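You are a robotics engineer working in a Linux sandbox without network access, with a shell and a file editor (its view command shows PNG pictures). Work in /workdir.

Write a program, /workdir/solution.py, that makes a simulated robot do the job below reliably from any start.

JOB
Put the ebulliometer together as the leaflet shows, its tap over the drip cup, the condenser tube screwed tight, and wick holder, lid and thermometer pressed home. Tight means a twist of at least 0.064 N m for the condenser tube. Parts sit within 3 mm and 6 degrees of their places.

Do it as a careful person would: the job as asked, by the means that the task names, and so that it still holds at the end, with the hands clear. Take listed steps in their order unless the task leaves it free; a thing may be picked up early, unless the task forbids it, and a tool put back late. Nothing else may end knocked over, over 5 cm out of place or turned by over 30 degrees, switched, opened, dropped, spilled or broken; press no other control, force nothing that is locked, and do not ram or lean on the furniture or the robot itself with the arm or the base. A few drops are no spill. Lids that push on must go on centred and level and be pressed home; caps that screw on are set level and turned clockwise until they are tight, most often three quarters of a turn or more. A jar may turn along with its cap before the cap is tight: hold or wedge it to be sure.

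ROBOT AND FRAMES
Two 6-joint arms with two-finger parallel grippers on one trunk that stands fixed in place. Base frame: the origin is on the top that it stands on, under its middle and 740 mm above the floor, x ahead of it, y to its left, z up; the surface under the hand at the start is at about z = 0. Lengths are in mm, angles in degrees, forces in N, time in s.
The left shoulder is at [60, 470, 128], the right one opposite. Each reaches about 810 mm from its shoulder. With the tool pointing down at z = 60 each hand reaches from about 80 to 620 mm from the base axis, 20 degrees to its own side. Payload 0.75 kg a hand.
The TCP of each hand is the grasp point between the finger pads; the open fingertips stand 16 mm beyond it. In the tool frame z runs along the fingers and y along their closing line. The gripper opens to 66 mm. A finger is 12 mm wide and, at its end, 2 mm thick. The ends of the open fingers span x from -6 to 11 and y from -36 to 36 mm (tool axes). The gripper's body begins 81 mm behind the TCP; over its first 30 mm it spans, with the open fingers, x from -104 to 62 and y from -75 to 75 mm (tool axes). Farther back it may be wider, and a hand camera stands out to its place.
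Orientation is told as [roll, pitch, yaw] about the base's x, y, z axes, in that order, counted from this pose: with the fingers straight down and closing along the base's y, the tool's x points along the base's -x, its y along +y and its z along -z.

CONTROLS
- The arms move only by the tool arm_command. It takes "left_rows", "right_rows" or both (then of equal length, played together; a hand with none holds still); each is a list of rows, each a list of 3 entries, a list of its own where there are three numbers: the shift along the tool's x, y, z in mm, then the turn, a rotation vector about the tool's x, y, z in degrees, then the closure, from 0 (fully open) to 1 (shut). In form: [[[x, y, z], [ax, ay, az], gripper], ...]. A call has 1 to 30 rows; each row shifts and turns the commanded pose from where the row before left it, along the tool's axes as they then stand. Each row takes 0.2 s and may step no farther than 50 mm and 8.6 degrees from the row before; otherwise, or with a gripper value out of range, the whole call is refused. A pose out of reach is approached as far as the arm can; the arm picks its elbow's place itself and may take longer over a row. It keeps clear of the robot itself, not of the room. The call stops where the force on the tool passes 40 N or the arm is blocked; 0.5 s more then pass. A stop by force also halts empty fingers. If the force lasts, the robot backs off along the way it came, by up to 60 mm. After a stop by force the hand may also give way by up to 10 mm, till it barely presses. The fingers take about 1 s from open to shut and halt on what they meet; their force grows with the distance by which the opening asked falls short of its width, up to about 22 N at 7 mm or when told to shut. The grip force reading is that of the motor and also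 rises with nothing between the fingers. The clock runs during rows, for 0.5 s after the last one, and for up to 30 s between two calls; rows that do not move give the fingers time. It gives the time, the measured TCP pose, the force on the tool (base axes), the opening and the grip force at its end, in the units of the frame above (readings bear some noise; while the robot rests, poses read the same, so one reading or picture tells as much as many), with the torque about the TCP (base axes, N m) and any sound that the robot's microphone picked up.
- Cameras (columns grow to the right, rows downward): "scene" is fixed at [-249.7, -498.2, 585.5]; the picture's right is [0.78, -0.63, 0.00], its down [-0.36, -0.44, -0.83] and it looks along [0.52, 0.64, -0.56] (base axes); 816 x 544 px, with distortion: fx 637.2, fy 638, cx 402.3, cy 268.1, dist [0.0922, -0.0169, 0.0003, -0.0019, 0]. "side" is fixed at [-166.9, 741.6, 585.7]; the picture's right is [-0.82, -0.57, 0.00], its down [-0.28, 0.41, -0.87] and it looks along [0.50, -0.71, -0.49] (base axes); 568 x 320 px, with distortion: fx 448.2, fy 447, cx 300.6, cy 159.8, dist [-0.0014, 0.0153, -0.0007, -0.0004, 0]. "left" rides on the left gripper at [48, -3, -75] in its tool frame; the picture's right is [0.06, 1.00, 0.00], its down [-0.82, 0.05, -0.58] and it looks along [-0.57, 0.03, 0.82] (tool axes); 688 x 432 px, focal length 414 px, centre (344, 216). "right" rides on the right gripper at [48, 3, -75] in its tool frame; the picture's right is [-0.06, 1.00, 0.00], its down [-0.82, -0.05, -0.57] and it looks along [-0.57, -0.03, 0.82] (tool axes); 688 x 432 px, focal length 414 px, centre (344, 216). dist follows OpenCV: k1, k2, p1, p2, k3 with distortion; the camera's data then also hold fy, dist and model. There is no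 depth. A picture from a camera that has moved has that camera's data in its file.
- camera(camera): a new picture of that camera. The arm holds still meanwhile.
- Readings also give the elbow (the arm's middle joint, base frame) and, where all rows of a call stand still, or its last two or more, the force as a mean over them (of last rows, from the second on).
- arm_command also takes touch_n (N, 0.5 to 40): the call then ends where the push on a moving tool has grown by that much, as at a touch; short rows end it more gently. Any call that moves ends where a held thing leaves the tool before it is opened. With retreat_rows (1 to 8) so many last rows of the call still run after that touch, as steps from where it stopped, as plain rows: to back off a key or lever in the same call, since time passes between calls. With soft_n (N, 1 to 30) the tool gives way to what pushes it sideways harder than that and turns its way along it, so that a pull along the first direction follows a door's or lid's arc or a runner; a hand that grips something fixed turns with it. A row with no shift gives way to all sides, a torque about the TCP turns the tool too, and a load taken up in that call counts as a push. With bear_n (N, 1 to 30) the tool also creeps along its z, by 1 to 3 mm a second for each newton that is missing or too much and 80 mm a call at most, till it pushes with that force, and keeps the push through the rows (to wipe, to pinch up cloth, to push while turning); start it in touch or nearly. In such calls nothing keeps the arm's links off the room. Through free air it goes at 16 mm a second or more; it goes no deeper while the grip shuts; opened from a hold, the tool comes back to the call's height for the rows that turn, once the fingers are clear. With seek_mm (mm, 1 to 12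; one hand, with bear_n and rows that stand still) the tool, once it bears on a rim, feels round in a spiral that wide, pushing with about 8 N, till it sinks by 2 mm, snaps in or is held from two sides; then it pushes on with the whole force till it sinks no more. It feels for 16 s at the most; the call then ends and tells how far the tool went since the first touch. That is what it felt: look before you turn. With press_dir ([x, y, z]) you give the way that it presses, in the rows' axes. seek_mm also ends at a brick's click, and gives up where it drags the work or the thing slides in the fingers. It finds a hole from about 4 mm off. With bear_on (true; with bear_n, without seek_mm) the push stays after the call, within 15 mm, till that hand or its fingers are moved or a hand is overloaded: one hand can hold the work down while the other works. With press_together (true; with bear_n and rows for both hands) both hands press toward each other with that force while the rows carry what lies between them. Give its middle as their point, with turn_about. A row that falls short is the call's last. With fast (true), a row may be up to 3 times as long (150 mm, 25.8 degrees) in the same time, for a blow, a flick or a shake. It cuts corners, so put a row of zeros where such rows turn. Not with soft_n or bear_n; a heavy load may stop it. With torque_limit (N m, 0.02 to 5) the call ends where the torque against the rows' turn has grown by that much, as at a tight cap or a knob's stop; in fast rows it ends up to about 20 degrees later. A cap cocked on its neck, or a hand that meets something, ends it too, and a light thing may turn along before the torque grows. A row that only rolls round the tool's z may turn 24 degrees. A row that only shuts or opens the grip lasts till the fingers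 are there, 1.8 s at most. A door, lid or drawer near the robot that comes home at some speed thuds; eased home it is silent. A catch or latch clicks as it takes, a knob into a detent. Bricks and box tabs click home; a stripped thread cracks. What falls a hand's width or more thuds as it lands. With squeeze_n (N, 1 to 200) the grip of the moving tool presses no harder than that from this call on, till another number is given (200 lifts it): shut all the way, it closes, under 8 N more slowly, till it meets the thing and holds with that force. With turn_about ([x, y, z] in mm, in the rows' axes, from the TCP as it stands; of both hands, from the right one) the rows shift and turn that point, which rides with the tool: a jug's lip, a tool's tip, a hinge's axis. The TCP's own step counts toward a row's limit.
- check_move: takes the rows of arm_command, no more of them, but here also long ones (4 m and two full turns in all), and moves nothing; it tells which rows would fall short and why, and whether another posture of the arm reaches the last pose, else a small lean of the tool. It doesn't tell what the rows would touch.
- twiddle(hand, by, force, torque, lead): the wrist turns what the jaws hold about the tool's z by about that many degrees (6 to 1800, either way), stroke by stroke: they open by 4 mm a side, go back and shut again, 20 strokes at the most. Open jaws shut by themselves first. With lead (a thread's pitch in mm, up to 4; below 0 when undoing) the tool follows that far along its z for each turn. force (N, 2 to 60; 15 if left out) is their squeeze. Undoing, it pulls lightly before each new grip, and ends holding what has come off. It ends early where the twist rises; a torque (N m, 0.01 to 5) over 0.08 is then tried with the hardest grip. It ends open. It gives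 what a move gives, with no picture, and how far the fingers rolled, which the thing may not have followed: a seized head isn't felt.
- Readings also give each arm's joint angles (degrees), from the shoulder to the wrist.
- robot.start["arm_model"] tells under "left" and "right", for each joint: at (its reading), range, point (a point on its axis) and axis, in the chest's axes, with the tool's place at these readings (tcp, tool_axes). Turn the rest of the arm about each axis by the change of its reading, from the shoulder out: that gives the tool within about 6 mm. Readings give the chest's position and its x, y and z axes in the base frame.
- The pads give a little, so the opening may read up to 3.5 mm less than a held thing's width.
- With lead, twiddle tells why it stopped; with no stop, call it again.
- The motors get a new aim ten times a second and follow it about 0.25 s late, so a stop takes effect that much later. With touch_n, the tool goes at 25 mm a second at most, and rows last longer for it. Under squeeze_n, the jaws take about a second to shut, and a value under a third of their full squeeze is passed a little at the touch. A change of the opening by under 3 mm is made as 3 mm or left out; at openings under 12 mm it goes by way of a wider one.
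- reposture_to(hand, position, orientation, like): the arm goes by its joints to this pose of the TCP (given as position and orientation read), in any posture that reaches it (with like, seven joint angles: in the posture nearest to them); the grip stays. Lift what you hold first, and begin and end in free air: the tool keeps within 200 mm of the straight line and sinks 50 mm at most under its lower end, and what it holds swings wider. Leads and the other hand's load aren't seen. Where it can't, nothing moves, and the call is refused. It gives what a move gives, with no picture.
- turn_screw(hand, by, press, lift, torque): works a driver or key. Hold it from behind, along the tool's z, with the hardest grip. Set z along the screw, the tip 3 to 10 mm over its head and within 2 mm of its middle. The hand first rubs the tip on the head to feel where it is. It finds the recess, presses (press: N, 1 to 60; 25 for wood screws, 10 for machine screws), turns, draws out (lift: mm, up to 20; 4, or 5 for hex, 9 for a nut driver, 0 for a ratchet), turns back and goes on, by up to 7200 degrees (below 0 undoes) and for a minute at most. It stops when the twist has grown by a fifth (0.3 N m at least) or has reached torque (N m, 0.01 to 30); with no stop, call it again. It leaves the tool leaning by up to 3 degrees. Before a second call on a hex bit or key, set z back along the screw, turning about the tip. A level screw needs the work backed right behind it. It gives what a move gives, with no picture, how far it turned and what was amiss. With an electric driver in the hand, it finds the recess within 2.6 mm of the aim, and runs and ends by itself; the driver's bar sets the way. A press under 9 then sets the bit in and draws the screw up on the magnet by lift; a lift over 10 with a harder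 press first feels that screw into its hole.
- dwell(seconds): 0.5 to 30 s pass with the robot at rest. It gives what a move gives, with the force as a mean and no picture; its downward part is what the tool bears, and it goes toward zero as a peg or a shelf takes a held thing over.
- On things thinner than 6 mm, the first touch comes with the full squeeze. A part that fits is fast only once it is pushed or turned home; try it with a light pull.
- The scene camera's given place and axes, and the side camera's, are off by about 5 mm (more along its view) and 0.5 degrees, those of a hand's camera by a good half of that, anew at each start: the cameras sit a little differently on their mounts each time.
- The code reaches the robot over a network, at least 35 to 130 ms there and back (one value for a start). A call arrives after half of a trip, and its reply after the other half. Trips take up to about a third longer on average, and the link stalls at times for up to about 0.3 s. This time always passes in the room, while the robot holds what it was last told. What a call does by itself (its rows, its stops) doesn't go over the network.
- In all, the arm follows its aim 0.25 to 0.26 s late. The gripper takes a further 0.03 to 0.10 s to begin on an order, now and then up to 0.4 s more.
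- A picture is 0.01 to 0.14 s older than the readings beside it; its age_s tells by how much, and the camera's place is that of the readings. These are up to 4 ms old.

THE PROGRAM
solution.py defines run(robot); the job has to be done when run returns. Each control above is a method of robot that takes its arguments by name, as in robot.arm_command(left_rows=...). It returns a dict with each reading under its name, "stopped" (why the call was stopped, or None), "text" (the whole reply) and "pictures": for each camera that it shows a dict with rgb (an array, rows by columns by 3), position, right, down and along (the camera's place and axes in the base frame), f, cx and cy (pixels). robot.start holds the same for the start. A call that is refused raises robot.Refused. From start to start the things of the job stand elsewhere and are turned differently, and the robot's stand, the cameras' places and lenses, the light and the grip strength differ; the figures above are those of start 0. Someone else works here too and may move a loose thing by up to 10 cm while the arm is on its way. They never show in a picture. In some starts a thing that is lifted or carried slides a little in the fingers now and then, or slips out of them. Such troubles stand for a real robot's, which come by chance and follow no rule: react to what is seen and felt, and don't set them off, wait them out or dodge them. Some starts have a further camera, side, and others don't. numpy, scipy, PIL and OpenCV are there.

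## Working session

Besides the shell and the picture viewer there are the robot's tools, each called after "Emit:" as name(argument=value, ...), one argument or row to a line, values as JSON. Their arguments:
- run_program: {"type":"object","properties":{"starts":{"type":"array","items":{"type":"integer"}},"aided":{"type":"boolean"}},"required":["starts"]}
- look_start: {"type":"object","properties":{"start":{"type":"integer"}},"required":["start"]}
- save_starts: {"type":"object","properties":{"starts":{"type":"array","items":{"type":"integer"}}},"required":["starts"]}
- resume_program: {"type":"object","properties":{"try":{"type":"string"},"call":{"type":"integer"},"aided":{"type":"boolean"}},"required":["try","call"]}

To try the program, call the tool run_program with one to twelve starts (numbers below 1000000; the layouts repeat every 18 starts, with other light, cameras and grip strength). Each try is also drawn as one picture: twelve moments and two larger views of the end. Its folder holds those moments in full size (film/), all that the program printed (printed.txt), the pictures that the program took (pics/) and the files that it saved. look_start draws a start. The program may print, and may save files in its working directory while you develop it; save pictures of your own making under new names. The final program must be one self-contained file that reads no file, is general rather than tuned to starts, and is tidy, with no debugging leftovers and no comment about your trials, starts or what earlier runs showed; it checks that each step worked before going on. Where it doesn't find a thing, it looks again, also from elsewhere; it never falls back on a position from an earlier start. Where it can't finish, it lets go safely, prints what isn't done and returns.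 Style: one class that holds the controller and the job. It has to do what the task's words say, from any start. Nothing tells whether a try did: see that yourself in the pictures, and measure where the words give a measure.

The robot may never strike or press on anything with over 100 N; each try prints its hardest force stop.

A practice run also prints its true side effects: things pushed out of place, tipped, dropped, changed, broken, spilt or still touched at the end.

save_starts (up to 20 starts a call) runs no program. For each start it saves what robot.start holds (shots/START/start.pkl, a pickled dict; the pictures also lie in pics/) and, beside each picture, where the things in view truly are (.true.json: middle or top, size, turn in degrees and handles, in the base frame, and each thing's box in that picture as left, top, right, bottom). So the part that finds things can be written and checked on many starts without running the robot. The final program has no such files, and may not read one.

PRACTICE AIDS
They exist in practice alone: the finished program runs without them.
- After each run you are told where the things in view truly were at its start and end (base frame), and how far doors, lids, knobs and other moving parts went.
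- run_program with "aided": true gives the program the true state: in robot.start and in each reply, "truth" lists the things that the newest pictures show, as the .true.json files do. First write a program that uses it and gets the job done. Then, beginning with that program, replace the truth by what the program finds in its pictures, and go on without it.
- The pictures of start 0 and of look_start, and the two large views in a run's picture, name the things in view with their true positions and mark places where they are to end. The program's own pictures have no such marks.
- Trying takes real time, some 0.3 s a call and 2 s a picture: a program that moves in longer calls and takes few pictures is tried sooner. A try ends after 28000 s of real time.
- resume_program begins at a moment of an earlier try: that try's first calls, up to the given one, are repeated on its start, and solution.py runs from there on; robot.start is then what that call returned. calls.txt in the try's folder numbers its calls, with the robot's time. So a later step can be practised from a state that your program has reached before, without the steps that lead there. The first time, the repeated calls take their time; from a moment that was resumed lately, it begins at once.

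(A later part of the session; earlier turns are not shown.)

```bash
cd /workdir && sed -n 881,1300p solution.py
```

```text
                self.loosen(name, 4)
            else:
                self.unsettle([name], spread(4, 1.5, 2), pose(SHAPES[name].centre))
            wide = self.observe(view, name, False)
            if wide and wide.support > max(fit.support + 0.12, GOOD_SUPPORT + 0.1):
                return wide
            self.restore(after)
        return fit

    def observe_all(self, view):
        """Observes the best known things first and the subject last."""
        variances = self.cov.diagonal()
        names = sorted(self.poses, key=lambda name: (name == self.subject, variances[SLOTS[name]].sum()))
        return {name: (self.watch if name == self.subject else self.observe)(view, name) for name in names}

    def evidence(self, name, views):
        """How well the pictures bear out the assumed pose of a thing; they refine it on the way."""
        total = 0.0
        for view in views:
            fit = self.observe(view, name)
            if fit:
                total += (fit.support - GOOD_SUPPORT) * min(1.0, 2.5 * fit.count / len(SHAPES[name].samples))
            if total < -0.2:
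                break
        return total

    def candidates(self, name, last, views, toppled):
        """Poses that a thing may have: its last one, in its seat, in the rack, or on the table, there also
        toppled. Each comes with its doubt in level axes, what it stands on, and the pictures."""
        if last is not None:
            yield last, spread(2, 1, 2), None, views
        if name in self.origin:
            rule = STEPS[name]
            yield self.seat(name) @ shift(z=rule.entry / 2), spread(2, rule.entry / 2, 4), rule.base, views
        if name in RACKED and "rack" in self.poses:
            for x in (-65, 0, 65):
                hole = self.poses["rack"] @ shift(x, 0, RACK_DEPTH[name])
                if all(norm(hole - self.where(other)) > 30 for other in RACKED if other in self.poses):
                    yield hole, spread(0.5, 5 if toppled else 0.4, 0.4, 0), "rack", views
        guesses = [(support, frame, view) for rest in [np.eye(4)] * (name not in RACKED) + toppled for view in views
                   for support, frame in guess_poses(view, self.camera(view), SHAPES[name], rest,
                                                     partial(self.unhidden, view, name), self.rng)
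                   if self.is_plausible(name, frame)]
        for _, frame, view in sorted(guesses, key=lambda guess: -guess[0])[:12 + 5 * len(toppled)]:
            doubt = spread(15, 0.05, 0.05, 6 * (not SHAPES[name].round)) if is_upright(frame) else spread(8, 1, 2.5, 6)
            yield frame, doubt, None, [view] + [other for other in views if other is not view]

    def find(self, name, views, toppled):
        """Keeps the pose of a thing that the pictures bear out best. Gives its evidence, or 0 without one."""
        last = self.poses.pop(name, None)
        before, best, most = self.belief(), None, 0.3 if toppled else 0.15
        for frame, doubt, on, pictures in self.candidates(name, last, views, toppled):
            level = adjoint(inv(pose(axes=frame[:3, :3])))
            self.assume(name, frame, level @ doubt @ level.T, on)
            total = self.evidence(name, pictures)
            if total > most:
                best, most = self.belief(), total
            self.restore(before)
        self.restore(best or before)
        return most if best else 0

    def is_plausible(self, name, frame):
        """A thing does not stand where another one does, and the leaflet faces the robot."""
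        if name == "leaflet" and frame[:3, 1] @ frame[:3, 3] < 0:
            return False
        return all(distance_to_shape(SHAPES[other], placed(inv(self.where(other)), frame[None, :3, 3] + 14 * Z))[0] > 0
                   for other in self.poses)

    # ------------------------------------------------------------ moving

    def joints_for(self, hand, tool):
        return true_joints(hand, tool, self.error[hand])

    def load_balls(self, hand):
        """Balls round what a hand holds, in its tool frame."""
        return np.vstack([np.zeros((0, 4))] + [moved_balls(self.poses[name], SHAPES[name].balls)
                                               for name, holder in self.holder.items() if holder == hand])

    def clearance(self, hand, joints):
        """The least room round an arm and its load, for each row of joints."""
        frames = self.frames(hand, joints)
        balls = np.concatenate([arm_balls(frames, self.gap(hand)), moved_balls(frames[2], self.load_balls(hand))], -2)
        return self.room(hand, balls).min(-1)

    def room(self, hand, balls, ignore=(), other_joints=None):
        """How far each ball of an arm keeps from the table, the things and the rest of the robot."""
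        centres, other = balls[..., :3], OTHER[hand]
        behind_trunk = np.hypot((centres[..., 0] + 0.33 * centres[..., 2]).clip(0), centres[..., 1])
        room = np.min([centres[..., 2], WALL_AHEAD - centres[..., 0], centres[..., 1] - WALL_RIGHT, behind_trunk], 0)
        for name in self.poses:
            if name not in ignore and self.holder.get(name) != hand:
                local, form = placed(inv(self.where(name)), centres), SHAPES[name]
                near = norm(local - form.centre, axis=-1) < form.radius + 110 + 60 * (name in self.lost)
                distance = distance_to_shape(form, local[near])
                if name in self.lost:  # it may be anywhere near its last place
                    distance = np.maximum(distance - 60, np.minimum(distance, balls[near][:, 3] + 10))
                room[near] = np.minimum(room[near], distance)
        robot = np.vstack([FIXED_BALLS, arm_balls(self.frames(other, other_joints), self.gap(other)) + [0, 0, 0, 15]])
        squares = (centres * centres).sum(-1)[..., None] - 2 * centres @ robot[:, :3].T + (robot[:, :3] ** 2).sum(1)
        room = np.minimum(room, (np.sqrt(squares.clip(0)) - robot[:, 3]).min(-1))
        return room - balls[..., 3]

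    def send(self, hand, rows, **options):
        self.reading = self.robot.arm_command(**{hand + "_rows": rows}, **options)
        self.snapped |= "snap" in str(self.reading.get("heard"))
        return self.reading["stopped"]

    def play(self, hand, path, rest=0, **options):
        """Sends the steps between the rows of joints, then some rows of rest. Tells why it stopped."""
        tools = link_frames(hand, np.vstack([path] + [path[-1]] * rest))[2]
        rows = [[step[:3].tolist(), np.degrees(step[3:]).tolist(), self.closure[hand]]
                for step in untwist(inv(tools[:-1]) @ tools[1:])]
        before = self.joints(hand)
        for index in range(0, len(rows), 30):
            if self.send(hand, rows[index:index + 30], **options):
                break
        self.lead[hand] = self.lead[hand] + path[-1] - path[0] - (self.joints(hand) - before)
        return self.reading["stopped"]

    def move(self, hand, change, pace=40.0, rest=1, **options):
        """Changes the joints through free air, along a straight line between them."""
        before = self.joints(hand)
        tools = link_frames(hand, before + np.linspace(0, 1, 21)[:, None] * change)[2]
        steps = untwist(inv(tools[:-1]) @ tools[1:])
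        count = int(20 * (norm(steps.reshape(-1, 2, 3), axis=2) / (pace, radians(8))).max()) + 1
        if count < 3:
            shares = np.linspace(0, 1, count + 1)
        else:  # with a gentle start and end
            shares = np.r_[0, np.linspace(0.4, count - 0.4, count + 1) / count, 1]
        stopped = self.play(hand, before + shares[:, None] * change, rest, **options)
        self.reset_lead(hand, before)
        return stopped

    def reset_lead(self, hand, before):
        """After a move through free air, each joint that has moved trails by its play."""
        moved = self.joints(hand) - before
        self.lead[hand] = np.where(abs(moved) > radians(0.15), np.sign(moved) * JOINT_PLAY,
                                   self.lead[hand].clip(-JOINT_PLAY, JOINT_PLAY))

    def check_short(self, hand, tool):
        """Moves that are made without a planned route must not swing the hand round."""
        if tool is None or norm(untwist(inv(self.tool(hand)) @ tool)[3:]) > radians(22):
            raise RuntimeError(f"the {hand} hand is not placed for the next move")

    def step_to(self, hand, goal, **options):
        """One move toward the joints of the goal, with the play of each joint taken up."""
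        change = goal - self.joints(hand)
        self.check_short(hand, self.frames(hand, goal)[2] if np.isfinite(goal).all() else None)
        taken_up = (np.sign(change) * JOINT_PLAY - self.lead[hand]) * (abs(change) / radians(0.1)).clip(0, 1) ** 2
        return self.move(hand, change + taken_up, **options)

    def settle(self, hand, tool, point, across, up, tries):
        """Steps toward a pose of the tool till this point of it is close enough, across and in height."""
        for _ in range(tries):
            miss = (placed(self.tool(hand), point[None]) - placed(tool, point[None]))[0]
            turn = norm(untwist(inv(tool) @ self.tool(hand))[3:])
            if norm(miss[:2]) < across and abs(miss[2]) < up and turn < radians(0.6):
                return
            goal = self.joints_for(hand, tool)
            if np.isnan(goal).any() or self.step_to(hand, goal, pace=15):
                return

    def glide(self, hand, tool, pace=15.0):
        """Moves the tool along a straight line."""
        self.check_short(hand, tool)
        start = self.tool(hand)
        change = untwist(inv(start) @ tool)
        count = int(max(norm(change[:3]) / pace, norm(change[3:]) / radians(5))) + 1
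        path = self.joints_for(hand, start @ twist(np.linspace(0, 1, count + 1)[:, None] * change))
        if np.isnan(path).any():
            raise RuntimeError("the way leads out of reach")
        heading = np.sign(path[1] - path[0]) * JOINT_PLAY
        path[1:] += (heading - self.lead[hand]) * (abs(path[-1] - path[0]) / radians(0.3)).clip(0, 1)
        stopped = self.play(hand, path, rest=1)
        self.reset_lead(hand, path[0])
        return stopped

    def route(self, hand, goal, detours=0):
        """Joint waypoints that lead to the goal with room to spare, or None. So many random
        postures near each end are tried as well."""
        nodes = [self.joints(hand), goal]
        shares = np.linspace(0, 1, 17)[:, None]
        if self.clearance(hand, nodes[0] + shares * (goal - nodes[0])).min() > 40:
            return [goal]
        for end in nodes[:2]:
            tool = self.frames(hand, end)[2]
            inward = unit((SHOULDER[hand] - tool[:3, 3]) * [1, 1, 0])
            options = [self.joints_for(hand, pose(up * Z + back * inward) @ tool)
                       for up, back in ((50, 0), (20, 70), (110, 40), (170, 130))]
            if detours:
                near = end + self.rng.normal(size=(6 * detours, 6)) * self.rng.uniform(0.05, 0.4, (6 * detours, 1))
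                options += list(near[(joint_margin(near) > 0) & (self.clearance(hand, near) > 20)][:detours])
            nodes += [option for option in options if joint_margin(option) > 0] + [np.r_[end[0], PARKED[1:5], end[5]]]
        nodes = np.array(nodes)
        first, second = np.triu_indices(len(nodes), 1)
        paths = nodes[first, None] + shares * (nodes[second] - nodes[first])[:, None]
        room = self.clearance(hand, paths)
        lengths = norm(np.diff(self.frames(hand, paths)[2][..., :3, 3], axis=1), axis=2).sum(1)
        costs = np.full((len(nodes),) * 2, np.inf)
        costs[first, second] = costs[second, first] = np.where(
            room.min(1) > min(8, room[0, 0] - 2, room[0, -1] - 2),
            120 + lengths * (1 + (((45 - room).clip(0) / 12) ** 4).mean(1)), np.inf)
        previous = shortest_path(costs, indices=1, return_predecessors=True)[1]
        waypoints, index = [], previous[0]
        while index >= 0:
            waypoints.append(nodes[index])
            index = previous[index]
        return waypoints or None

    def travel(self, hand, goal):
        if np.isnan(goal).any():
            raise RuntimeError(f"the place is out of the {hand} arm's reach")
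        waypoints = self.route(hand, goal) or self.route(hand, goal, 12)
        if waypoints is None:
            raise RuntimeError(f"the {hand} arm finds no free way")
        for waypoint in waypoints:
            stopped = self.move(hand, waypoint - self.joints(hand), pace=30 if hand in self.holder.values() else 45,
                                rest=int(waypoint is waypoints[-1]))
            if stopped:
                raise RuntimeError(f"the {hand} arm was stopped: {stopped}")

    def set_gap(self, hand, gap, **options):
        self.closure[hand] = float(np.clip(1 - gap / OPEN, 0, 1))
        self.play(hand, self.joints(hand)[None], rest=2, **options)

    def park(self, hand):
        if abs(self.joints(hand) - PARKED).max() > 0.1:
            self.travel(hand, PARKED)

    # ------------------------------------------------------------ looking

    def shoot(self, hand):
        return self.add_view(self.robot.camera(camera=hand)["pictures"][hand], hand)

    def look(self, hand):
        """Fits all things to a new picture; one that is plainly gone from the table counts as lost."""
        fits = self.observe_all(self.shoot(hand))
        loose = fits.keys() - {"leaflet", self.subject, *RACKED, *self.built[1:]}
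        self.lost |= {name for name in loose if fits[name] and fits[name].count >= 40 and fits[name].support < 0.1}
        return fits

    def lookouts(self, hand, point, dips, distances):
        """The joints at which a hand has room to face a point with its camera."""
        heading, dip, distance = (grid.ravel() for grid in np.meshgrid(HEADINGS, radians(dips), distances))
        tools = pointing(heading, radians(55) - dip)
        cameras = tools @ MOUNT[hand]
        tools[:, :3, 3] = point - cameras[:, :3, 3] - distance[:, None] * cameras[:, :3, 2]
        joints = self.joints_for(hand, tools)
        joints = joints[joint_margin(joints) > radians(4)]
        return joints[self.clearance(hand, joints) > 28]

    def views_round(self, point, distances):
        """Pictures of the table round a point, from directions as unlike as the free hands allow."""
        views, eyes = [], []
        for hand in sorted(SIDE.keys() - self.holder.values(), key=lambda side: norm(SHOULDER[side] - point)):
            options = self.lookouts(hand, point, (40, 55, 70), distances)
            if len(options) and OTHER[hand] not in self.holder.values():
                self.park(OTHER[hand])
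                options = self.lookouts(hand, point, (40, 55, 70), distances)
            for _ in range(min(len(options), 2 if views else 3)):
                places = self.frames(hand, options)[3][:, :3, 3]
                novelty = np.min([norm(places - eye, axis=1) for eye in eyes or [point]], 0)
                index = np.argmax(novelty + 0.5 * places[:, 2])
                if self.route(hand, options[index]):
                    self.travel(hand, options[index])
                    views.append(self.shoot(hand))
                eyes.append(places[index])
        return views

    def relocate(self, name):
        """Finds again a thing that has been moved or dropped. Till it is sure, it looks round the last
        place, closely at the best guess, over the whole table and closely once more."""
        views = []
        for distances in ((330, 400), (210, 250), None, (210, 250)):
            if distances and name in self.poses:
                views += self.views_round(placed(self.poses[name], SHAPES[name].centre[None])[0] * [1, 1, 0], distances)
            elif not distances:
                views += self.sweep(1)
            evidence = self.refind(name, views)
            if evidence > SURE:
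                break
        if not evidence:
            raise RuntimeError(f"the {name} is nowhere to be seen")
        self.lost.discard(name)

    def refind(self, name, views):
        """Looks for a thing in these pictures; what stands on it goes with it."""
        before, last = self.belief(), self.poses.get(name)
        riders = set(RACKED) - self.origin.keys() if name == "rack" else self.stack(name)[1:]
        offsets = {} if last is None else {rider: inv(last) @ self.poses.pop(rider)
                                           for rider in sorted(self.poses.keys() & riders)}
        evidence = self.find(name, views, [] if name in self.built else TOPPLED.get(name, []))
        if not evidence:
            self.restore(before)
            return 0
        for rider, offset in offsets.items():
            if name == "rack" and self.poses[name][:, 0] @ last[:, 0] < 0:  # it looks the same both ways
                offset = spin(2, np.pi) @ offset
            self.assume(rider, self.poses[name] @ offset, spread(0.7, 0.3, 0.5), name)
        return evidence

    def sweep(self, scatter):
        """Pictures of the whole table from the free hands, taken from above all that stands on it."""
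        views = []
        for hand, side in SIDE.items():
            self.park(OTHER[hand])
            if hand in self.holder.values():
                continue
            stands = SWEEP + scatter * self.rng.uniform((-10, -40, -30, 0), (10, 10, 30, 25), SWEEP.shape)
            for heading, reach, twirl, lean in stands:
                tool = (pose(SHOULDER[hand] * [1, 1, 0]) @ spin(2, side * radians(heading)) @ shift(reach, 0, 300)
                        @ pointing(side * radians(twirl), radians(lean)))
                goal = self.joints_for(hand, tool)
                if joint_margin(goal) > 0 and self.clearance(hand, goal[None])[0] > 30:
                    self.travel(hand, goal)
                    views.append(self.shoot(hand))
        return views

    def recognise(self, views):
        """Finds all things afresh in these pictures, and calibrates both arms on them."""
        self.poses, self.cov = {}, START_DOUBT.copy()
        for name in SEARCH_ORDER:
            self.find(name, views, [])
        self.cov = START_DOUBT.copy()
        for name, frame in self.poses.items():
            if name in RACKED:
                self.assume(name, frame, spread(0.5, 0.4, 0.4, 0), "rack" if "rack" in self.poses else None)
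            else:
                self.assume(name, frame, spread(5, 0.05, 0.05, 0 if SHAPES[name].round else 2))
        for view in views:
            self.observe_all(view)

    def survey(self):
        """Lifts the hands and looks over the table, again from other places while something is missing."""
        for hand in SIDE:
            self.move(hand, (PARKED - self.joints(hand)) * [0, 1, 1, 1, 1, 0], rest=0)
        views = []
        for scatter in (0, 1, 1):
            if len(self.poses) < len(SHAPES):
                views += self.sweep(scatter)
                self.recognise(views)
        self.lost = SHAPES.keys() - self.poses.keys() - {"leaflet"}

    # ------------------------------------------------------------ watching a part

    def seat(self, name):
        return self.where(STEPS[name].base) @ STEPS[name].seat

    def misfit(self, name):
        """The twist of a part from its seat; a round part has no turn."""
        offset = inv(self.seat(name)) @ self.where(name)
        yaw = 0 if SHAPES[name].round else np.arctan2(offset[1, 0], offset[0, 0])
        return np.r_[offset[:3, 3], -offset[1, 2], offset[0, 2], yaw]

    def misfit_slopes(self, name):
        base = STEPS[name].base
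        return self.slopes(name) - adjoint(inv(self.where(name)) @ self.where(base)) @ self.slopes(base)

    def doubt(self, slopes):
        """The uncertainty of a twist as one length."""
        return np.sqrt(np.diag(slopes @ self.cov @ slopes.T) @ [1, 1, 0.4, 8 ** 2, 8 ** 2, 15 ** 2])

    def look_at(self, hand, name, used):
        """Takes the picture that tells most about a part and its seat, from a place not yet used."""
        point = placed(self.seat(name), np.array([[0, 0, max(self.misfit(name)[2], 0) + 12]]))[0]
        options = [joints for joints in self.lookouts(hand, point, (14, 27, 42), (170, 220, 290, 380))
                   if all(norm(joints - other) > 0.35 for other in used)]
        before, slopes, doubts = self.belief(), self.misfit_slopes(name), []
        for joints in options:
            view = SimpleNamespace(**vars(self.open_view[hand]))
            view.joints = {hand: joints, OTHER[hand]: self.joints(OTHER[hand])}
            view.gaps = self.gaps()
            self.drift(view.joints)
            self.foresee(view, STEPS[name].base)
            self.foresee(view, name)
            doubts.append(self.doubt(slopes) * (1 + 0.03 * norm(joints - self.joints(hand))))
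            self.restore(before)
        for index in np.argsort(doubts)[:4]:
            if self.route(hand, options[index]):
                used.append(options[index])
                self.travel(hand, options[index])
                return self.look(hand)

    def inspect(self, hand, name, enough, least=1):
        """Looks at a part from the side till its offset from its seat is known; tells if it is."""
        used = []
        for count in range(4):
            if count >= least and self.doubt(self.misfit_slopes(name)) < enough:
                return True
            self.look_at(hand, name, used)
        return self.doubt(self.misfit_slopes(name)) < enough + 0.5

    # ------------------------------------------------------------ planning a grip

    def effort(self, hand, tools, gap, ignore=()):
        """A price for tool poses that grows near obstacles and the joints' limits."""
        joints = self.joints_for(hand, tools)
        margin = np.degrees(joint_margin(joints))
        prices = np.full(margin.shape, np.inf)
        reached = margin > 1.5
        if reached.any():
            balls = arm_balls(self.frames(hand, joints[reached]), gap)
            room = self.room(hand, balls, ignore, PARKED)
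            crowding = (np.exp(-room.clip(0) / (1 + 0.3 * balls[..., 3])) * balls[..., 3] / 4).sum(-1)
            prices[reached] = np.where(room.min(-1) > -1, crowding + 6 * np.exp(-margin[reached] / 9), np.inf)
        return prices

    def access(self, hand, tools, gap, ignore=()):
        """The price of reaching each tool pose, and the shift of the tool from which it is best reached."""
        prices = np.array([sum(self.effort(hand, tools @ pose(share * way), gap, ignore) for share in (0.5, 1)) / 2
                           for way in WAYS_IN])
        for blind in self.blind:
            offsets = inv(blind) @ tools
            prices += 8 * ((norm(offsets[..., :3, 3], axis=-1) < 20) & (offsets[..., 2, 2] > 0.8))
        return self.effort(hand, tools, gap, ignore) + prices.min(0), WAYS_IN[prices.argmin(0)]

    def plan(self, name, start, goal, arrival, any_turn):
        """The hand and grip that take a part best from one pose to another, and its turn there."""
        gap, best = min(OPEN, STEPS[name].width + 22), SimpleNamespace(price=np.inf)
        leans = (LEANS if is_upright(start) else HEADINGS)[:, None]
```

```bash
cd /workdir && sed -n 1301,1713p solution.py
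```

```text
        holds = grips(STEPS[name].tips, leans, HEADINGS)
        fingertips = np.array([(x, y * gap / 2, 16) for x in (-2, 8) for y in (-1, 1)])
        lowest = placed(start @ holds, fingertips)[..., 2].min(-1)
        holds = inv(start) @ shift(z=(1.5 - lowest).clip(0, 6)) @ start @ holds
        for hand in SIDE:
            taking, ways = self.access(hand, start @ holds, gap)
            taking += self.effort(hand, shift(z=LIFT) @ start @ holds, gap, [name]) + 0.8 * leans ** 2
            leaving = self.access(hand, goal @ holds, gap, [name])[0]
            leaving += self.effort(hand, goal @ arrival @ holds, gap, [name])
            if name == "chimney":
                taking[:, abs(np.cos(HEADINGS)) > 0.8] = np.inf  # a finger would be on the slot
            for turn in range(len(HEADINGS) if any_turn else 1):
                prices = taking + np.roll(leaving, -turn, 1)
                index = np.unravel_index(prices.argmin(), prices.shape)
                if prices[index] < best.price:
                    best = SimpleNamespace(price=prices[index], hand=hand, grip=holds[index], way=ways[index], gap=gap,
                                           turn=spin(2, HEADINGS[turn] - HEADINGS[0]))
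        return best

    def plan_fitting(self, name, start):
        return self.plan(name, start, self.seat(name), STEPS[name].arrival, SHAPES[name].round)

    def plan_stopover(self, name):
        """A free place on the table by way of which a part gets to its seat, with the grip that takes it there."""
        spots = np.array([(x, y, 8) for x in range(140, 420, 30) for y in range(-210, 211, 30)], float)
        apart = np.min([distance_to_shape(SHAPES[other], placed(inv(self.where(other)), spots))
                        for other in self.poses if other != name], 0)
        merit = np.minimum(apart, 110) - 0.15 * norm(spots[:, :2] - (230, 0), axis=1)
        best = (np.inf, None, None)
        rests = [spin(2, yaw) for yaw in ([0] if SHAPES[name].round else HEADINGS[::4]) if name not in RACKED]
        if not is_upright(self.where(name)):
            centred = pose(-turned(TOPPLED[name][0], SHAPES[name].centre) * [1, 1, 0]) @ TOPPLED[name][0]
            rests += list(spin(2, HEADINGS[::4]) @ centred)
        for index in np.argsort(-merit)[:12:4]:
            for rest in rests:
                spot = shift(*spots[index, :2]) @ rest
                plan = self.plan(name, self.where(name), spot, shift(z=LIFT), SHAPES[name].round)
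                if plan.price < best[0]:
                    kept, self.poses[name] = self.poses[name], spot
                    price = plan.price + self.plan_fitting(name, spot).price
                    self.poses[name] = kept
                    best = min(best, (price, spot, plan), key=lambda option: option[0])
            if best[0] < 25:
                break
        return best

    # ------------------------------------------------------------ taking and leaving

    def reach(self, name, plan):
        """Brings the open fingers round a thing, looking at it on the way."""
        hand = plan.hand
        self.park(OTHER[hand])
        self.travel(hand, self.joints_for(hand, self.where(name) @ plan.grip @ pose(plan.way)))
        self.unsettle([name], spread(1.5, 0.2))
        self.confirm(name, plan)
        self.closure[hand] = 1 - plan.gap / OPEN
        for share in (0.6, 0.35, 0.15):
            tool = self.where(name) @ plan.grip @ pose(share * plan.way)
            self.step_to(hand, self.joints_for(hand, tool), pace=15, rest=0)
        self.settle(hand, self.where(name) @ plan.grip, PAD[:3, 3], 1.5, 1.5, 3)
        self.confirm(name, plan)
        self.settle(hand, self.where(name) @ plan.grip, PAD[:3, 3], 1.1, 1.1, 4)

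    def confirm(self, name, plan):
        fit = self.look(plan.hand)[name]
        if not fit or fit.support < GOOD_SUPPORT:
            self.lost |= {name, "rack"} if name in RACKED and name not in self.origin else {name}
            self.blind.append(self.where(name) @ plan.grip)
            raise RuntimeError(f"the {name} does not show where it was")

    def holds(self, name):
        return abs(self.gap(self.holder[name]) - STEPS[name].width + 1.2) < 4

    def check_grip(self, name):
        if not self.holds(name):
            raise RuntimeError(f"the fingers do not hold the {name}")

    def take(self, name, plan):
        hand = plan.hand
        self.reach(name, plan)
        self.origin[name] = self.where(name)
        self.hand_over(name, hand)
        self.set_gap(hand, 0, squeeze_n=STEPS[name].squeeze)
        self.poses[name] = shift(y=-(self.poses[name] @ plan.grip @ PAD)[1, 3]) @ self.poses[name]
        self.loosen(name, 0.5)
        self.check_grip(name)
        self.glide(hand, shift(z=LIFT) @ self.tool(hand), pace=8)
        self.check_grip(name)

    def loosen(self, name, slide):
        """Allows for a slide of a held thing along the pads."""
        doubt = np.diag(np.r_[1, 0.4, 1, radians([0.6, 1.5, 0.6])] * slide) ** 2
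        self.unsettle([name], doubt, inv(self.poses[name]) @ PAD)

    def carry(self, name, frame):
        """Brings a held thing to a pose and sees how it then sits in the fingers."""
        hand = self.holder[name]
        self.travel(hand, self.joints_for(hand, self.tool_for(name, frame)))
        self.check_grip(name)
        self.loosen(name, 2.5)
        self.look(hand)

    def release(self, name):
        hand = self.holder[name]
        self.bear(name, [2, 0])
        self.hand_over(name, None)
        self.set_gap(hand, min(OPEN, STEPS[name].width + 22))
        self.back_off(hand)
        self.unsettle([name], spread(1.2, 1.5, 1.5, 0 if SHAPES[name].round else 2))

    def back_off(self, hand):
        """Draws the loose fingers away, by the way that has most room, and opens them."""
        paths = [self.tool(hand) @ pose([way / 2, way]) for way in WAYS_OUT]
        paths = [path for path in paths if joint_margin(self.joints_for(hand, path[-1])) > -0.05]
        if paths:
            self.glide(hand, min(paths, key=lambda path: self.effort(hand, path, self.gap(hand)).sum())[-1], pace=10)
        self.set_gap(hand, OPEN)

    def put_down(self, name, frame):
        self.carry(name, shift(z=LIFT) @ frame)
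        self.glide(self.holder[name], self.tool_for(name, shift(z=25) @ frame))
        self.feed(name, frame, 20 if name in RACKED and is_upright(frame) else 4)
        self.release(name)

    # ------------------------------------------------------------ fitting

    def tool_for(self, name, frame):
        """The tool pose at which a held thing has this pose."""
        return frame @ inv(self.poses[name])

    def feed(self, name, seat, entry):
        """Lowers a held part along the axis of a seat, in small steps, till it rests on something.
        Above the entry it is steered; below, the fit guides it."""
        hand, up = self.holder[name], seat[:3, 2] if is_upright(seat) else Z

        def rise():
            return up @ (self.where(name) - seat)[:3, 3]

        behind, height = 0.0, rise()
        while height > -6 and behind < 12:
            stride = 3.0 if height > entry - 5 else np.clip(height - 8, 3, 12)
            aim = pose(-stride * up) @ (self.where(name) if height < entry - 4 else pose(height * up) @ seat)
            self.step_to(hand, self.joints_for(hand, self.tool_for(name, aim)), pace=15, rest=0)
            self.check_grip(name)
            sunk = height - rise()
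            behind, height = max(behind + stride - sunk, 0), height - sunk
            if behind > 3.2 and sunk < 1 and height < entry + 3:
                self.bear(name, [8])
                sunk = height - rise()
                behind, height = 0.0, height - sunk
                if sunk < 1.5:
                    return

    def tool_slopes(self, hand):
        """How the tool shifts and turns, in the base's axes, with each joint."""
        tools = link_frames(hand, self.joints(hand) + np.vstack([np.zeros(6), 1e-5 * np.eye(6)]))[2]
        return np.c_[tools[1:, :3, 3] - tools[0, :3, 3], untwist(tools[1:] @ inv(tools[0]))[:, 3:]] / 1e-5

    def bear(self, name, forces):
        """Pushes a held part straight down with each force in turn, by straining the soft joints."""
        hand = self.holder[name]
        start = self.tool(hand)
        for force in forces:
            tool, joints = self.tool(hand), self.joints(hand)
            wanted = force * np.r_[Z, np.cross((self.where(name) - tool)[:3, 3], Z)]
            felt = np.r_[self.reading[hand + "_contact_force"], 1000 * np.array(self.reading[hand + "_ft_torque"])]
            level = self.joints_for(hand, shift(z=tool[2, 3] - start[2, 3]) @ start)
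            strain = self.tool_slopes(hand) @ (felt - wanted) / JOINT_STIFFNESS
            self.play(hand, np.linspace(joints, level + strain, 3), rest=1)
            self.lead[hand] = np.zeros(6)

    def press(self, name):
        """Pushes harder and harder till the part snaps home."""
        for force in range(12, 37, 4):
            if not self.snapped or force <= STEPS[name].press:
                self.bear(name, [force])

    def insert(self, name):
        """Lowers a held part into its seat while the other hand watches; tries anew where it sticks."""
        hand, other, rule, turn = self.holder[name], self.watcher, STEPS[name], self.turn
        self.carry(name, self.seat(name) @ rule.arrival @ turn)
        self.unsettle(self.built, spread(1.5, 0, 0, 0.7))
        if not self.inspect(other, name, 1.3):
            fit = self.look(other)["foot"]
            if fit and fit.support < GOOD_SUPPORT:
                self.lost.add("foot")
            raise RuntimeError(f"the {name} or its seat does not show")
        for aside in NUDGES:
            self.glide(hand, self.tool_for(name, self.seat(name) @ shift(z=rule.entry + 11) @ turn), pace=10)
            self.loosen(name, 0.4)
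            self.look(other)
            self.inspect(other, name, 0.58)
            self.snapped = False
            self.feed(name, self.seat(name) @ shift(*aside) @ turn, rule.entry)
            self.loosen(name, 1)
            self.jostle(0.7)
            self.look(other)
            if rule.press and self.misfit(name)[2] < rule.entry - 2.5:
                self.press(name)
                self.loosen(name, 1)
                self.look(other)
            if self.snapped or self.misfit(name)[2] < (1 if rule.press else rule.rest + 2.5):
                return
            self.bear(name, [0])
            self.glide(hand, shift(z=rule.entry + 11 - self.misfit(name)[2]) @ self.tool(hand), pace=8)
            self.check_grip(name)
            self.loosen(name, 1.5)
            self.jostle()
        raise RuntimeError(f"the {name} does not go in")

    def is_seated(self, name, rest=0.0):
        misfit = self.misfit(name)
        return (norm(misfit[:2]) < 3.2 and abs(misfit[2] - rest) < 2
                and norm(misfit[3:5]) < radians(5) and abs(misfit[5]) < radians(9))

    def pick_up(self, name):
        """Takes a part with a grip that suits its seat too; where there is none, by way of a stopover."""
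        plan = self.plan_fitting(name, self.where(name))
        if plan.price > 20:
            price, spot, first = self.plan_stopover(name)
            if price < plan.price:
                self.take(name, first)
                self.put_down(name, spot @ first.turn)
                plan = self.plan_fitting(name, self.where(name))
        if plan.price == np.inf:
            raise RuntimeError(f"no hand can take the {name} to its seat")
        self.turn, self.watcher = plan.turn, OTHER[plan.hand]
        self.take(name, plan)

    def fit_part(self, name):
        """Puts a part in its seat, unless an earlier attempt has done so, and makes sure of it."""
        rule, self.subject = STEPS[name], name
        self.prepare()
        if not self.snapped and (rule.press or name in self.holder or not self.is_seated(name, rule.rest)):
            if name not in self.holder:
                self.pick_up(name)
            self.insert(name)
            self.release(name)
            self.jostle()
        if self.snapped:
            self.assume(name, self.seat(name), spread(0.4, 0.2, 0.5, 0), rule.base)
        self.look(self.watcher)
        seen = self.snapped or self.inspect(self.watcher, name, 0.8, least=0) and self.is_seated(name, rule.rest)
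        if not seen:
            self.lost.add(name)
            raise RuntimeError(f"the {name} does not show in its seat")
        self.built.append(name)
        self.snapped = False

    # ------------------------------------------------------------ screwing

    def plan_hold(self, name, holds, gap):
        """The hand that best takes hold of a fitted part, and which of these grips it uses."""
        best = SimpleNamespace(price=np.inf)
        for hand in SIDE:
            prices, ways = self.access(hand, self.where(name) @ holds, gap)
            index = prices.argmin()
            if prices[index] < best.price:
                best = SimpleNamespace(price=prices[index], hand=hand, grip=holds[index], way=ways[index], gap=gap)
        if best.price == np.inf:
            raise RuntimeError(f"no hand reaches the {name}")
        return best

    def roll(self, hand, angle, rows, sink=0.0, **options):
        """Turns the wrist clockwise by so many degrees. Gives the twist that it then bears."""
        self.send(hand, [[[0, 0, sink / rows], [0, 0, angle / rows], self.closure[hand]]] * rows, **options)
        return -np.dot(self.reading[hand + "_ft_torque"], self.tool(hand)[:3, 2])

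    def wrist(self, hand):
        return SIDE[hand] * self.reading[hand + "_joint angles"][-1]

    def wind(self, hand, angle):
        """Turns the open fingers round the collar to this angle of the wrist."""
        self.set_gap(hand, COLLAR_GAP)
        self.roll(hand, angle - self.wrist(hand), int(abs(angle - self.wrist(hand)) / 23) + 1)

    def track_boiler(self, hand):
        """Sees where the turning has taken tube, boiler and chimney."""
        self.unsettle(self.stack("tube"), spread(0.3, 1, 0.7, 0))
        self.unsettle(self.stack("boiler"), spread(0.6, 0.1, 0.2, 4))
        self.unsettle(self.stack("chimney"), spread(0.6, 0.1, 0.2, 2))
        self.look(hand)

    def tighten(self, hand):
        """Turns the collar, stroke by stroke, till it bears the twist. Ends with the collar in the fingers."""
        idle = 0.04
        for _ in range(8):
            self.wind(hand, -135)
            self.track_boiler(OTHER[hand])
            collar = self.where("tube") @ COLLAR
            self.settle(hand, pose(collar[:3, 3], self.tool(hand)[:3, :3]), 12 * Z, 1.2, 1.5, 3)
            self.set_gap(hand, 0, squeeze_n=200)
            twisting = self.roll(hand, 270, 30, 0.75 * PITCH, torque_limit=0.12)
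            if not self.reading["stopped"] and twisting < idle + 0.07:
                idle = (idle + twisting) / 2
                continue
            for _ in range(10):
                if twisting > idle + TIGHT:
                    return True
                twisting = self.roll(hand, 2.5, 1)
        return False

    def boiler_offset(self):
        """How far the boiler stands off the middle of the foot's ring, and its tap off the line to the cup."""
        offset = inv(self.where("foot")) @ self.where("boiler")
        return offset[:2, 3], np.arctan2(offset[1, 0], offset[0, 0])

    def align(self, hand, yaws):
        """With the boiler or its tube in the fingers, turns it to each yaw in turn till it is in line; lets go."""
        self.track_boiler(OTHER[hand])
        for name in self.stack("boiler"):
            self.hand_over(name, hand)
        for yaw in yaws:
            aside, turn = self.boiler_offset()
            if yaw == 0 and abs(turn) < radians(1.5) and norm(aside) < 1.2:
                break
            centred = pose(-0.7 * self.where("foot")[:3, :2] @ aside) @ self.where("boiler")
            self.glide(hand, self.tool_for("boiler", centred @ spin(2, np.clip(yaw - turn, -0.35, 0.35))))
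            self.track_boiler(OTHER[hand])
        for name in self.stack("boiler"):
            self.hand_over(name, None)
        self.set_gap(hand, min(OPEN, self.gap(hand) + 14))
        self.back_off(hand)
        self.track_boiler(OTHER[hand])

    def screw_tube(self):
        """Screws the tube tight, then turns back the boiler and, by way of its tap, the chimney."""
        self.subject = "tube"
        self.prepare()
        plan = self.plan_hold("tube", COLLAR @ pointing(HEADINGS, 0), COLLAR_GAP)
        self.reach("tube", plan)
        self.look_at(OTHER[plan.hand], "tube", [])
        tight = self.tighten(plan.hand)
        self.roll(plan.hand, -3, 1)
        self.align(plan.hand, (SLOT_PLAY, 0, 0, 0))
        self.inspect(OTHER[plan.hand], "tube", 0.8)
        if not tight or not self.is_seated("tube"):
            raise RuntimeError("the tube is not screwed home")

    def aim_tap(self):
        """Sees whether the tap is still over the cup, and turns the boiler by its body if it is not."""
        self.subject = "boiler"
        self.prepare()
        plan = self.plan_hold("boiler", grips(STEPS["boiler"].tips, LEANS[:, None], HEADINGS).reshape(-1, 4, 4), OPEN)
        watcher = OTHER[plan.hand]
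        self.park(plan.hand)
        self.jostle()
        self.inspect(watcher, "boiler", 0.5, least=2)
        if abs(self.boiler_offset()[1]) > YAW_LIMIT:
            self.reach("boiler", plan)
            self.look_at(watcher, "boiler", [])
            self.set_gap(plan.hand, 0, squeeze_n=200)
            self.align(plan.hand, (0, 0, 0, 0))
        if abs(self.boiler_offset()[1]) > YAW_LIMIT:
            raise RuntimeError("the tap is not over the middle of the cup")

    # ------------------------------------------------------------ the whole job

    def free_hands(self):
        """Opens the hands that hold no loose part, as after a mishap."""
        for name in list(self.holder):
            fitted = self.snapped or name in self.built
            if fitted or not self.holds(name):
                self.hand_over(name, None)
                if not fitted:
                    self.lost.add(name)
        for hand in SIDE:
            if hand not in self.holder.values() and self.gap(hand) < OPEN - 2:
                self.set_gap(hand, min(OPEN, self.gap(hand) + 15))
                self.back_off(hand)

    def prepare(self):
        """Makes a clean start for a step: sets down what is still held and finds what has gone astray."""
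        for name, hand in list(self.holder.items()):
            if name in RACKED:
                self.park(hand)
            else:
                self.put_down(name, self.origin[name])
        for name in SEARCH_ORDER:
            if name in self.lost and name not in self.holder:
                self.relocate(name)

    def attempt(self, action, *arguments):
        for _ in range(5):
            try:
                self.free_hands()
                action(*arguments)
                return True
            except (RuntimeError, ValueError, self.robot.Refused) as trouble:
                print(f"Trying again: {trouble}.")
        return False

    def put_back(self):
        for name in list(self.holder):
            self.put_down(name, self.origin[name])

    def assemble(self):
        to_do = [("finding the parts", self.survey)] + [(f"fitting the {name}", self.fit_part, name) for name in STEPS]
        to_do.insert(list(STEPS).index("jacket") + 1, ("screwing the tube tight", self.screw_tube))
        to_do.append(("setting the tap over the cup", self.aim_tap))
        while to_do and self.attempt(*to_do[0][1:]):
            to_do.pop(0)
        self.attempt(self.put_back)
        for hand in SIDE:
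            self.attempt(self.park, hand)
        if to_do:
            print(f"Not done: {', '.join(entry[0] for entry in to_do)}.")
        else:
            print("The ebulliometer is assembled.")


def run(robot):
    Assembler(robot).assemble()
```

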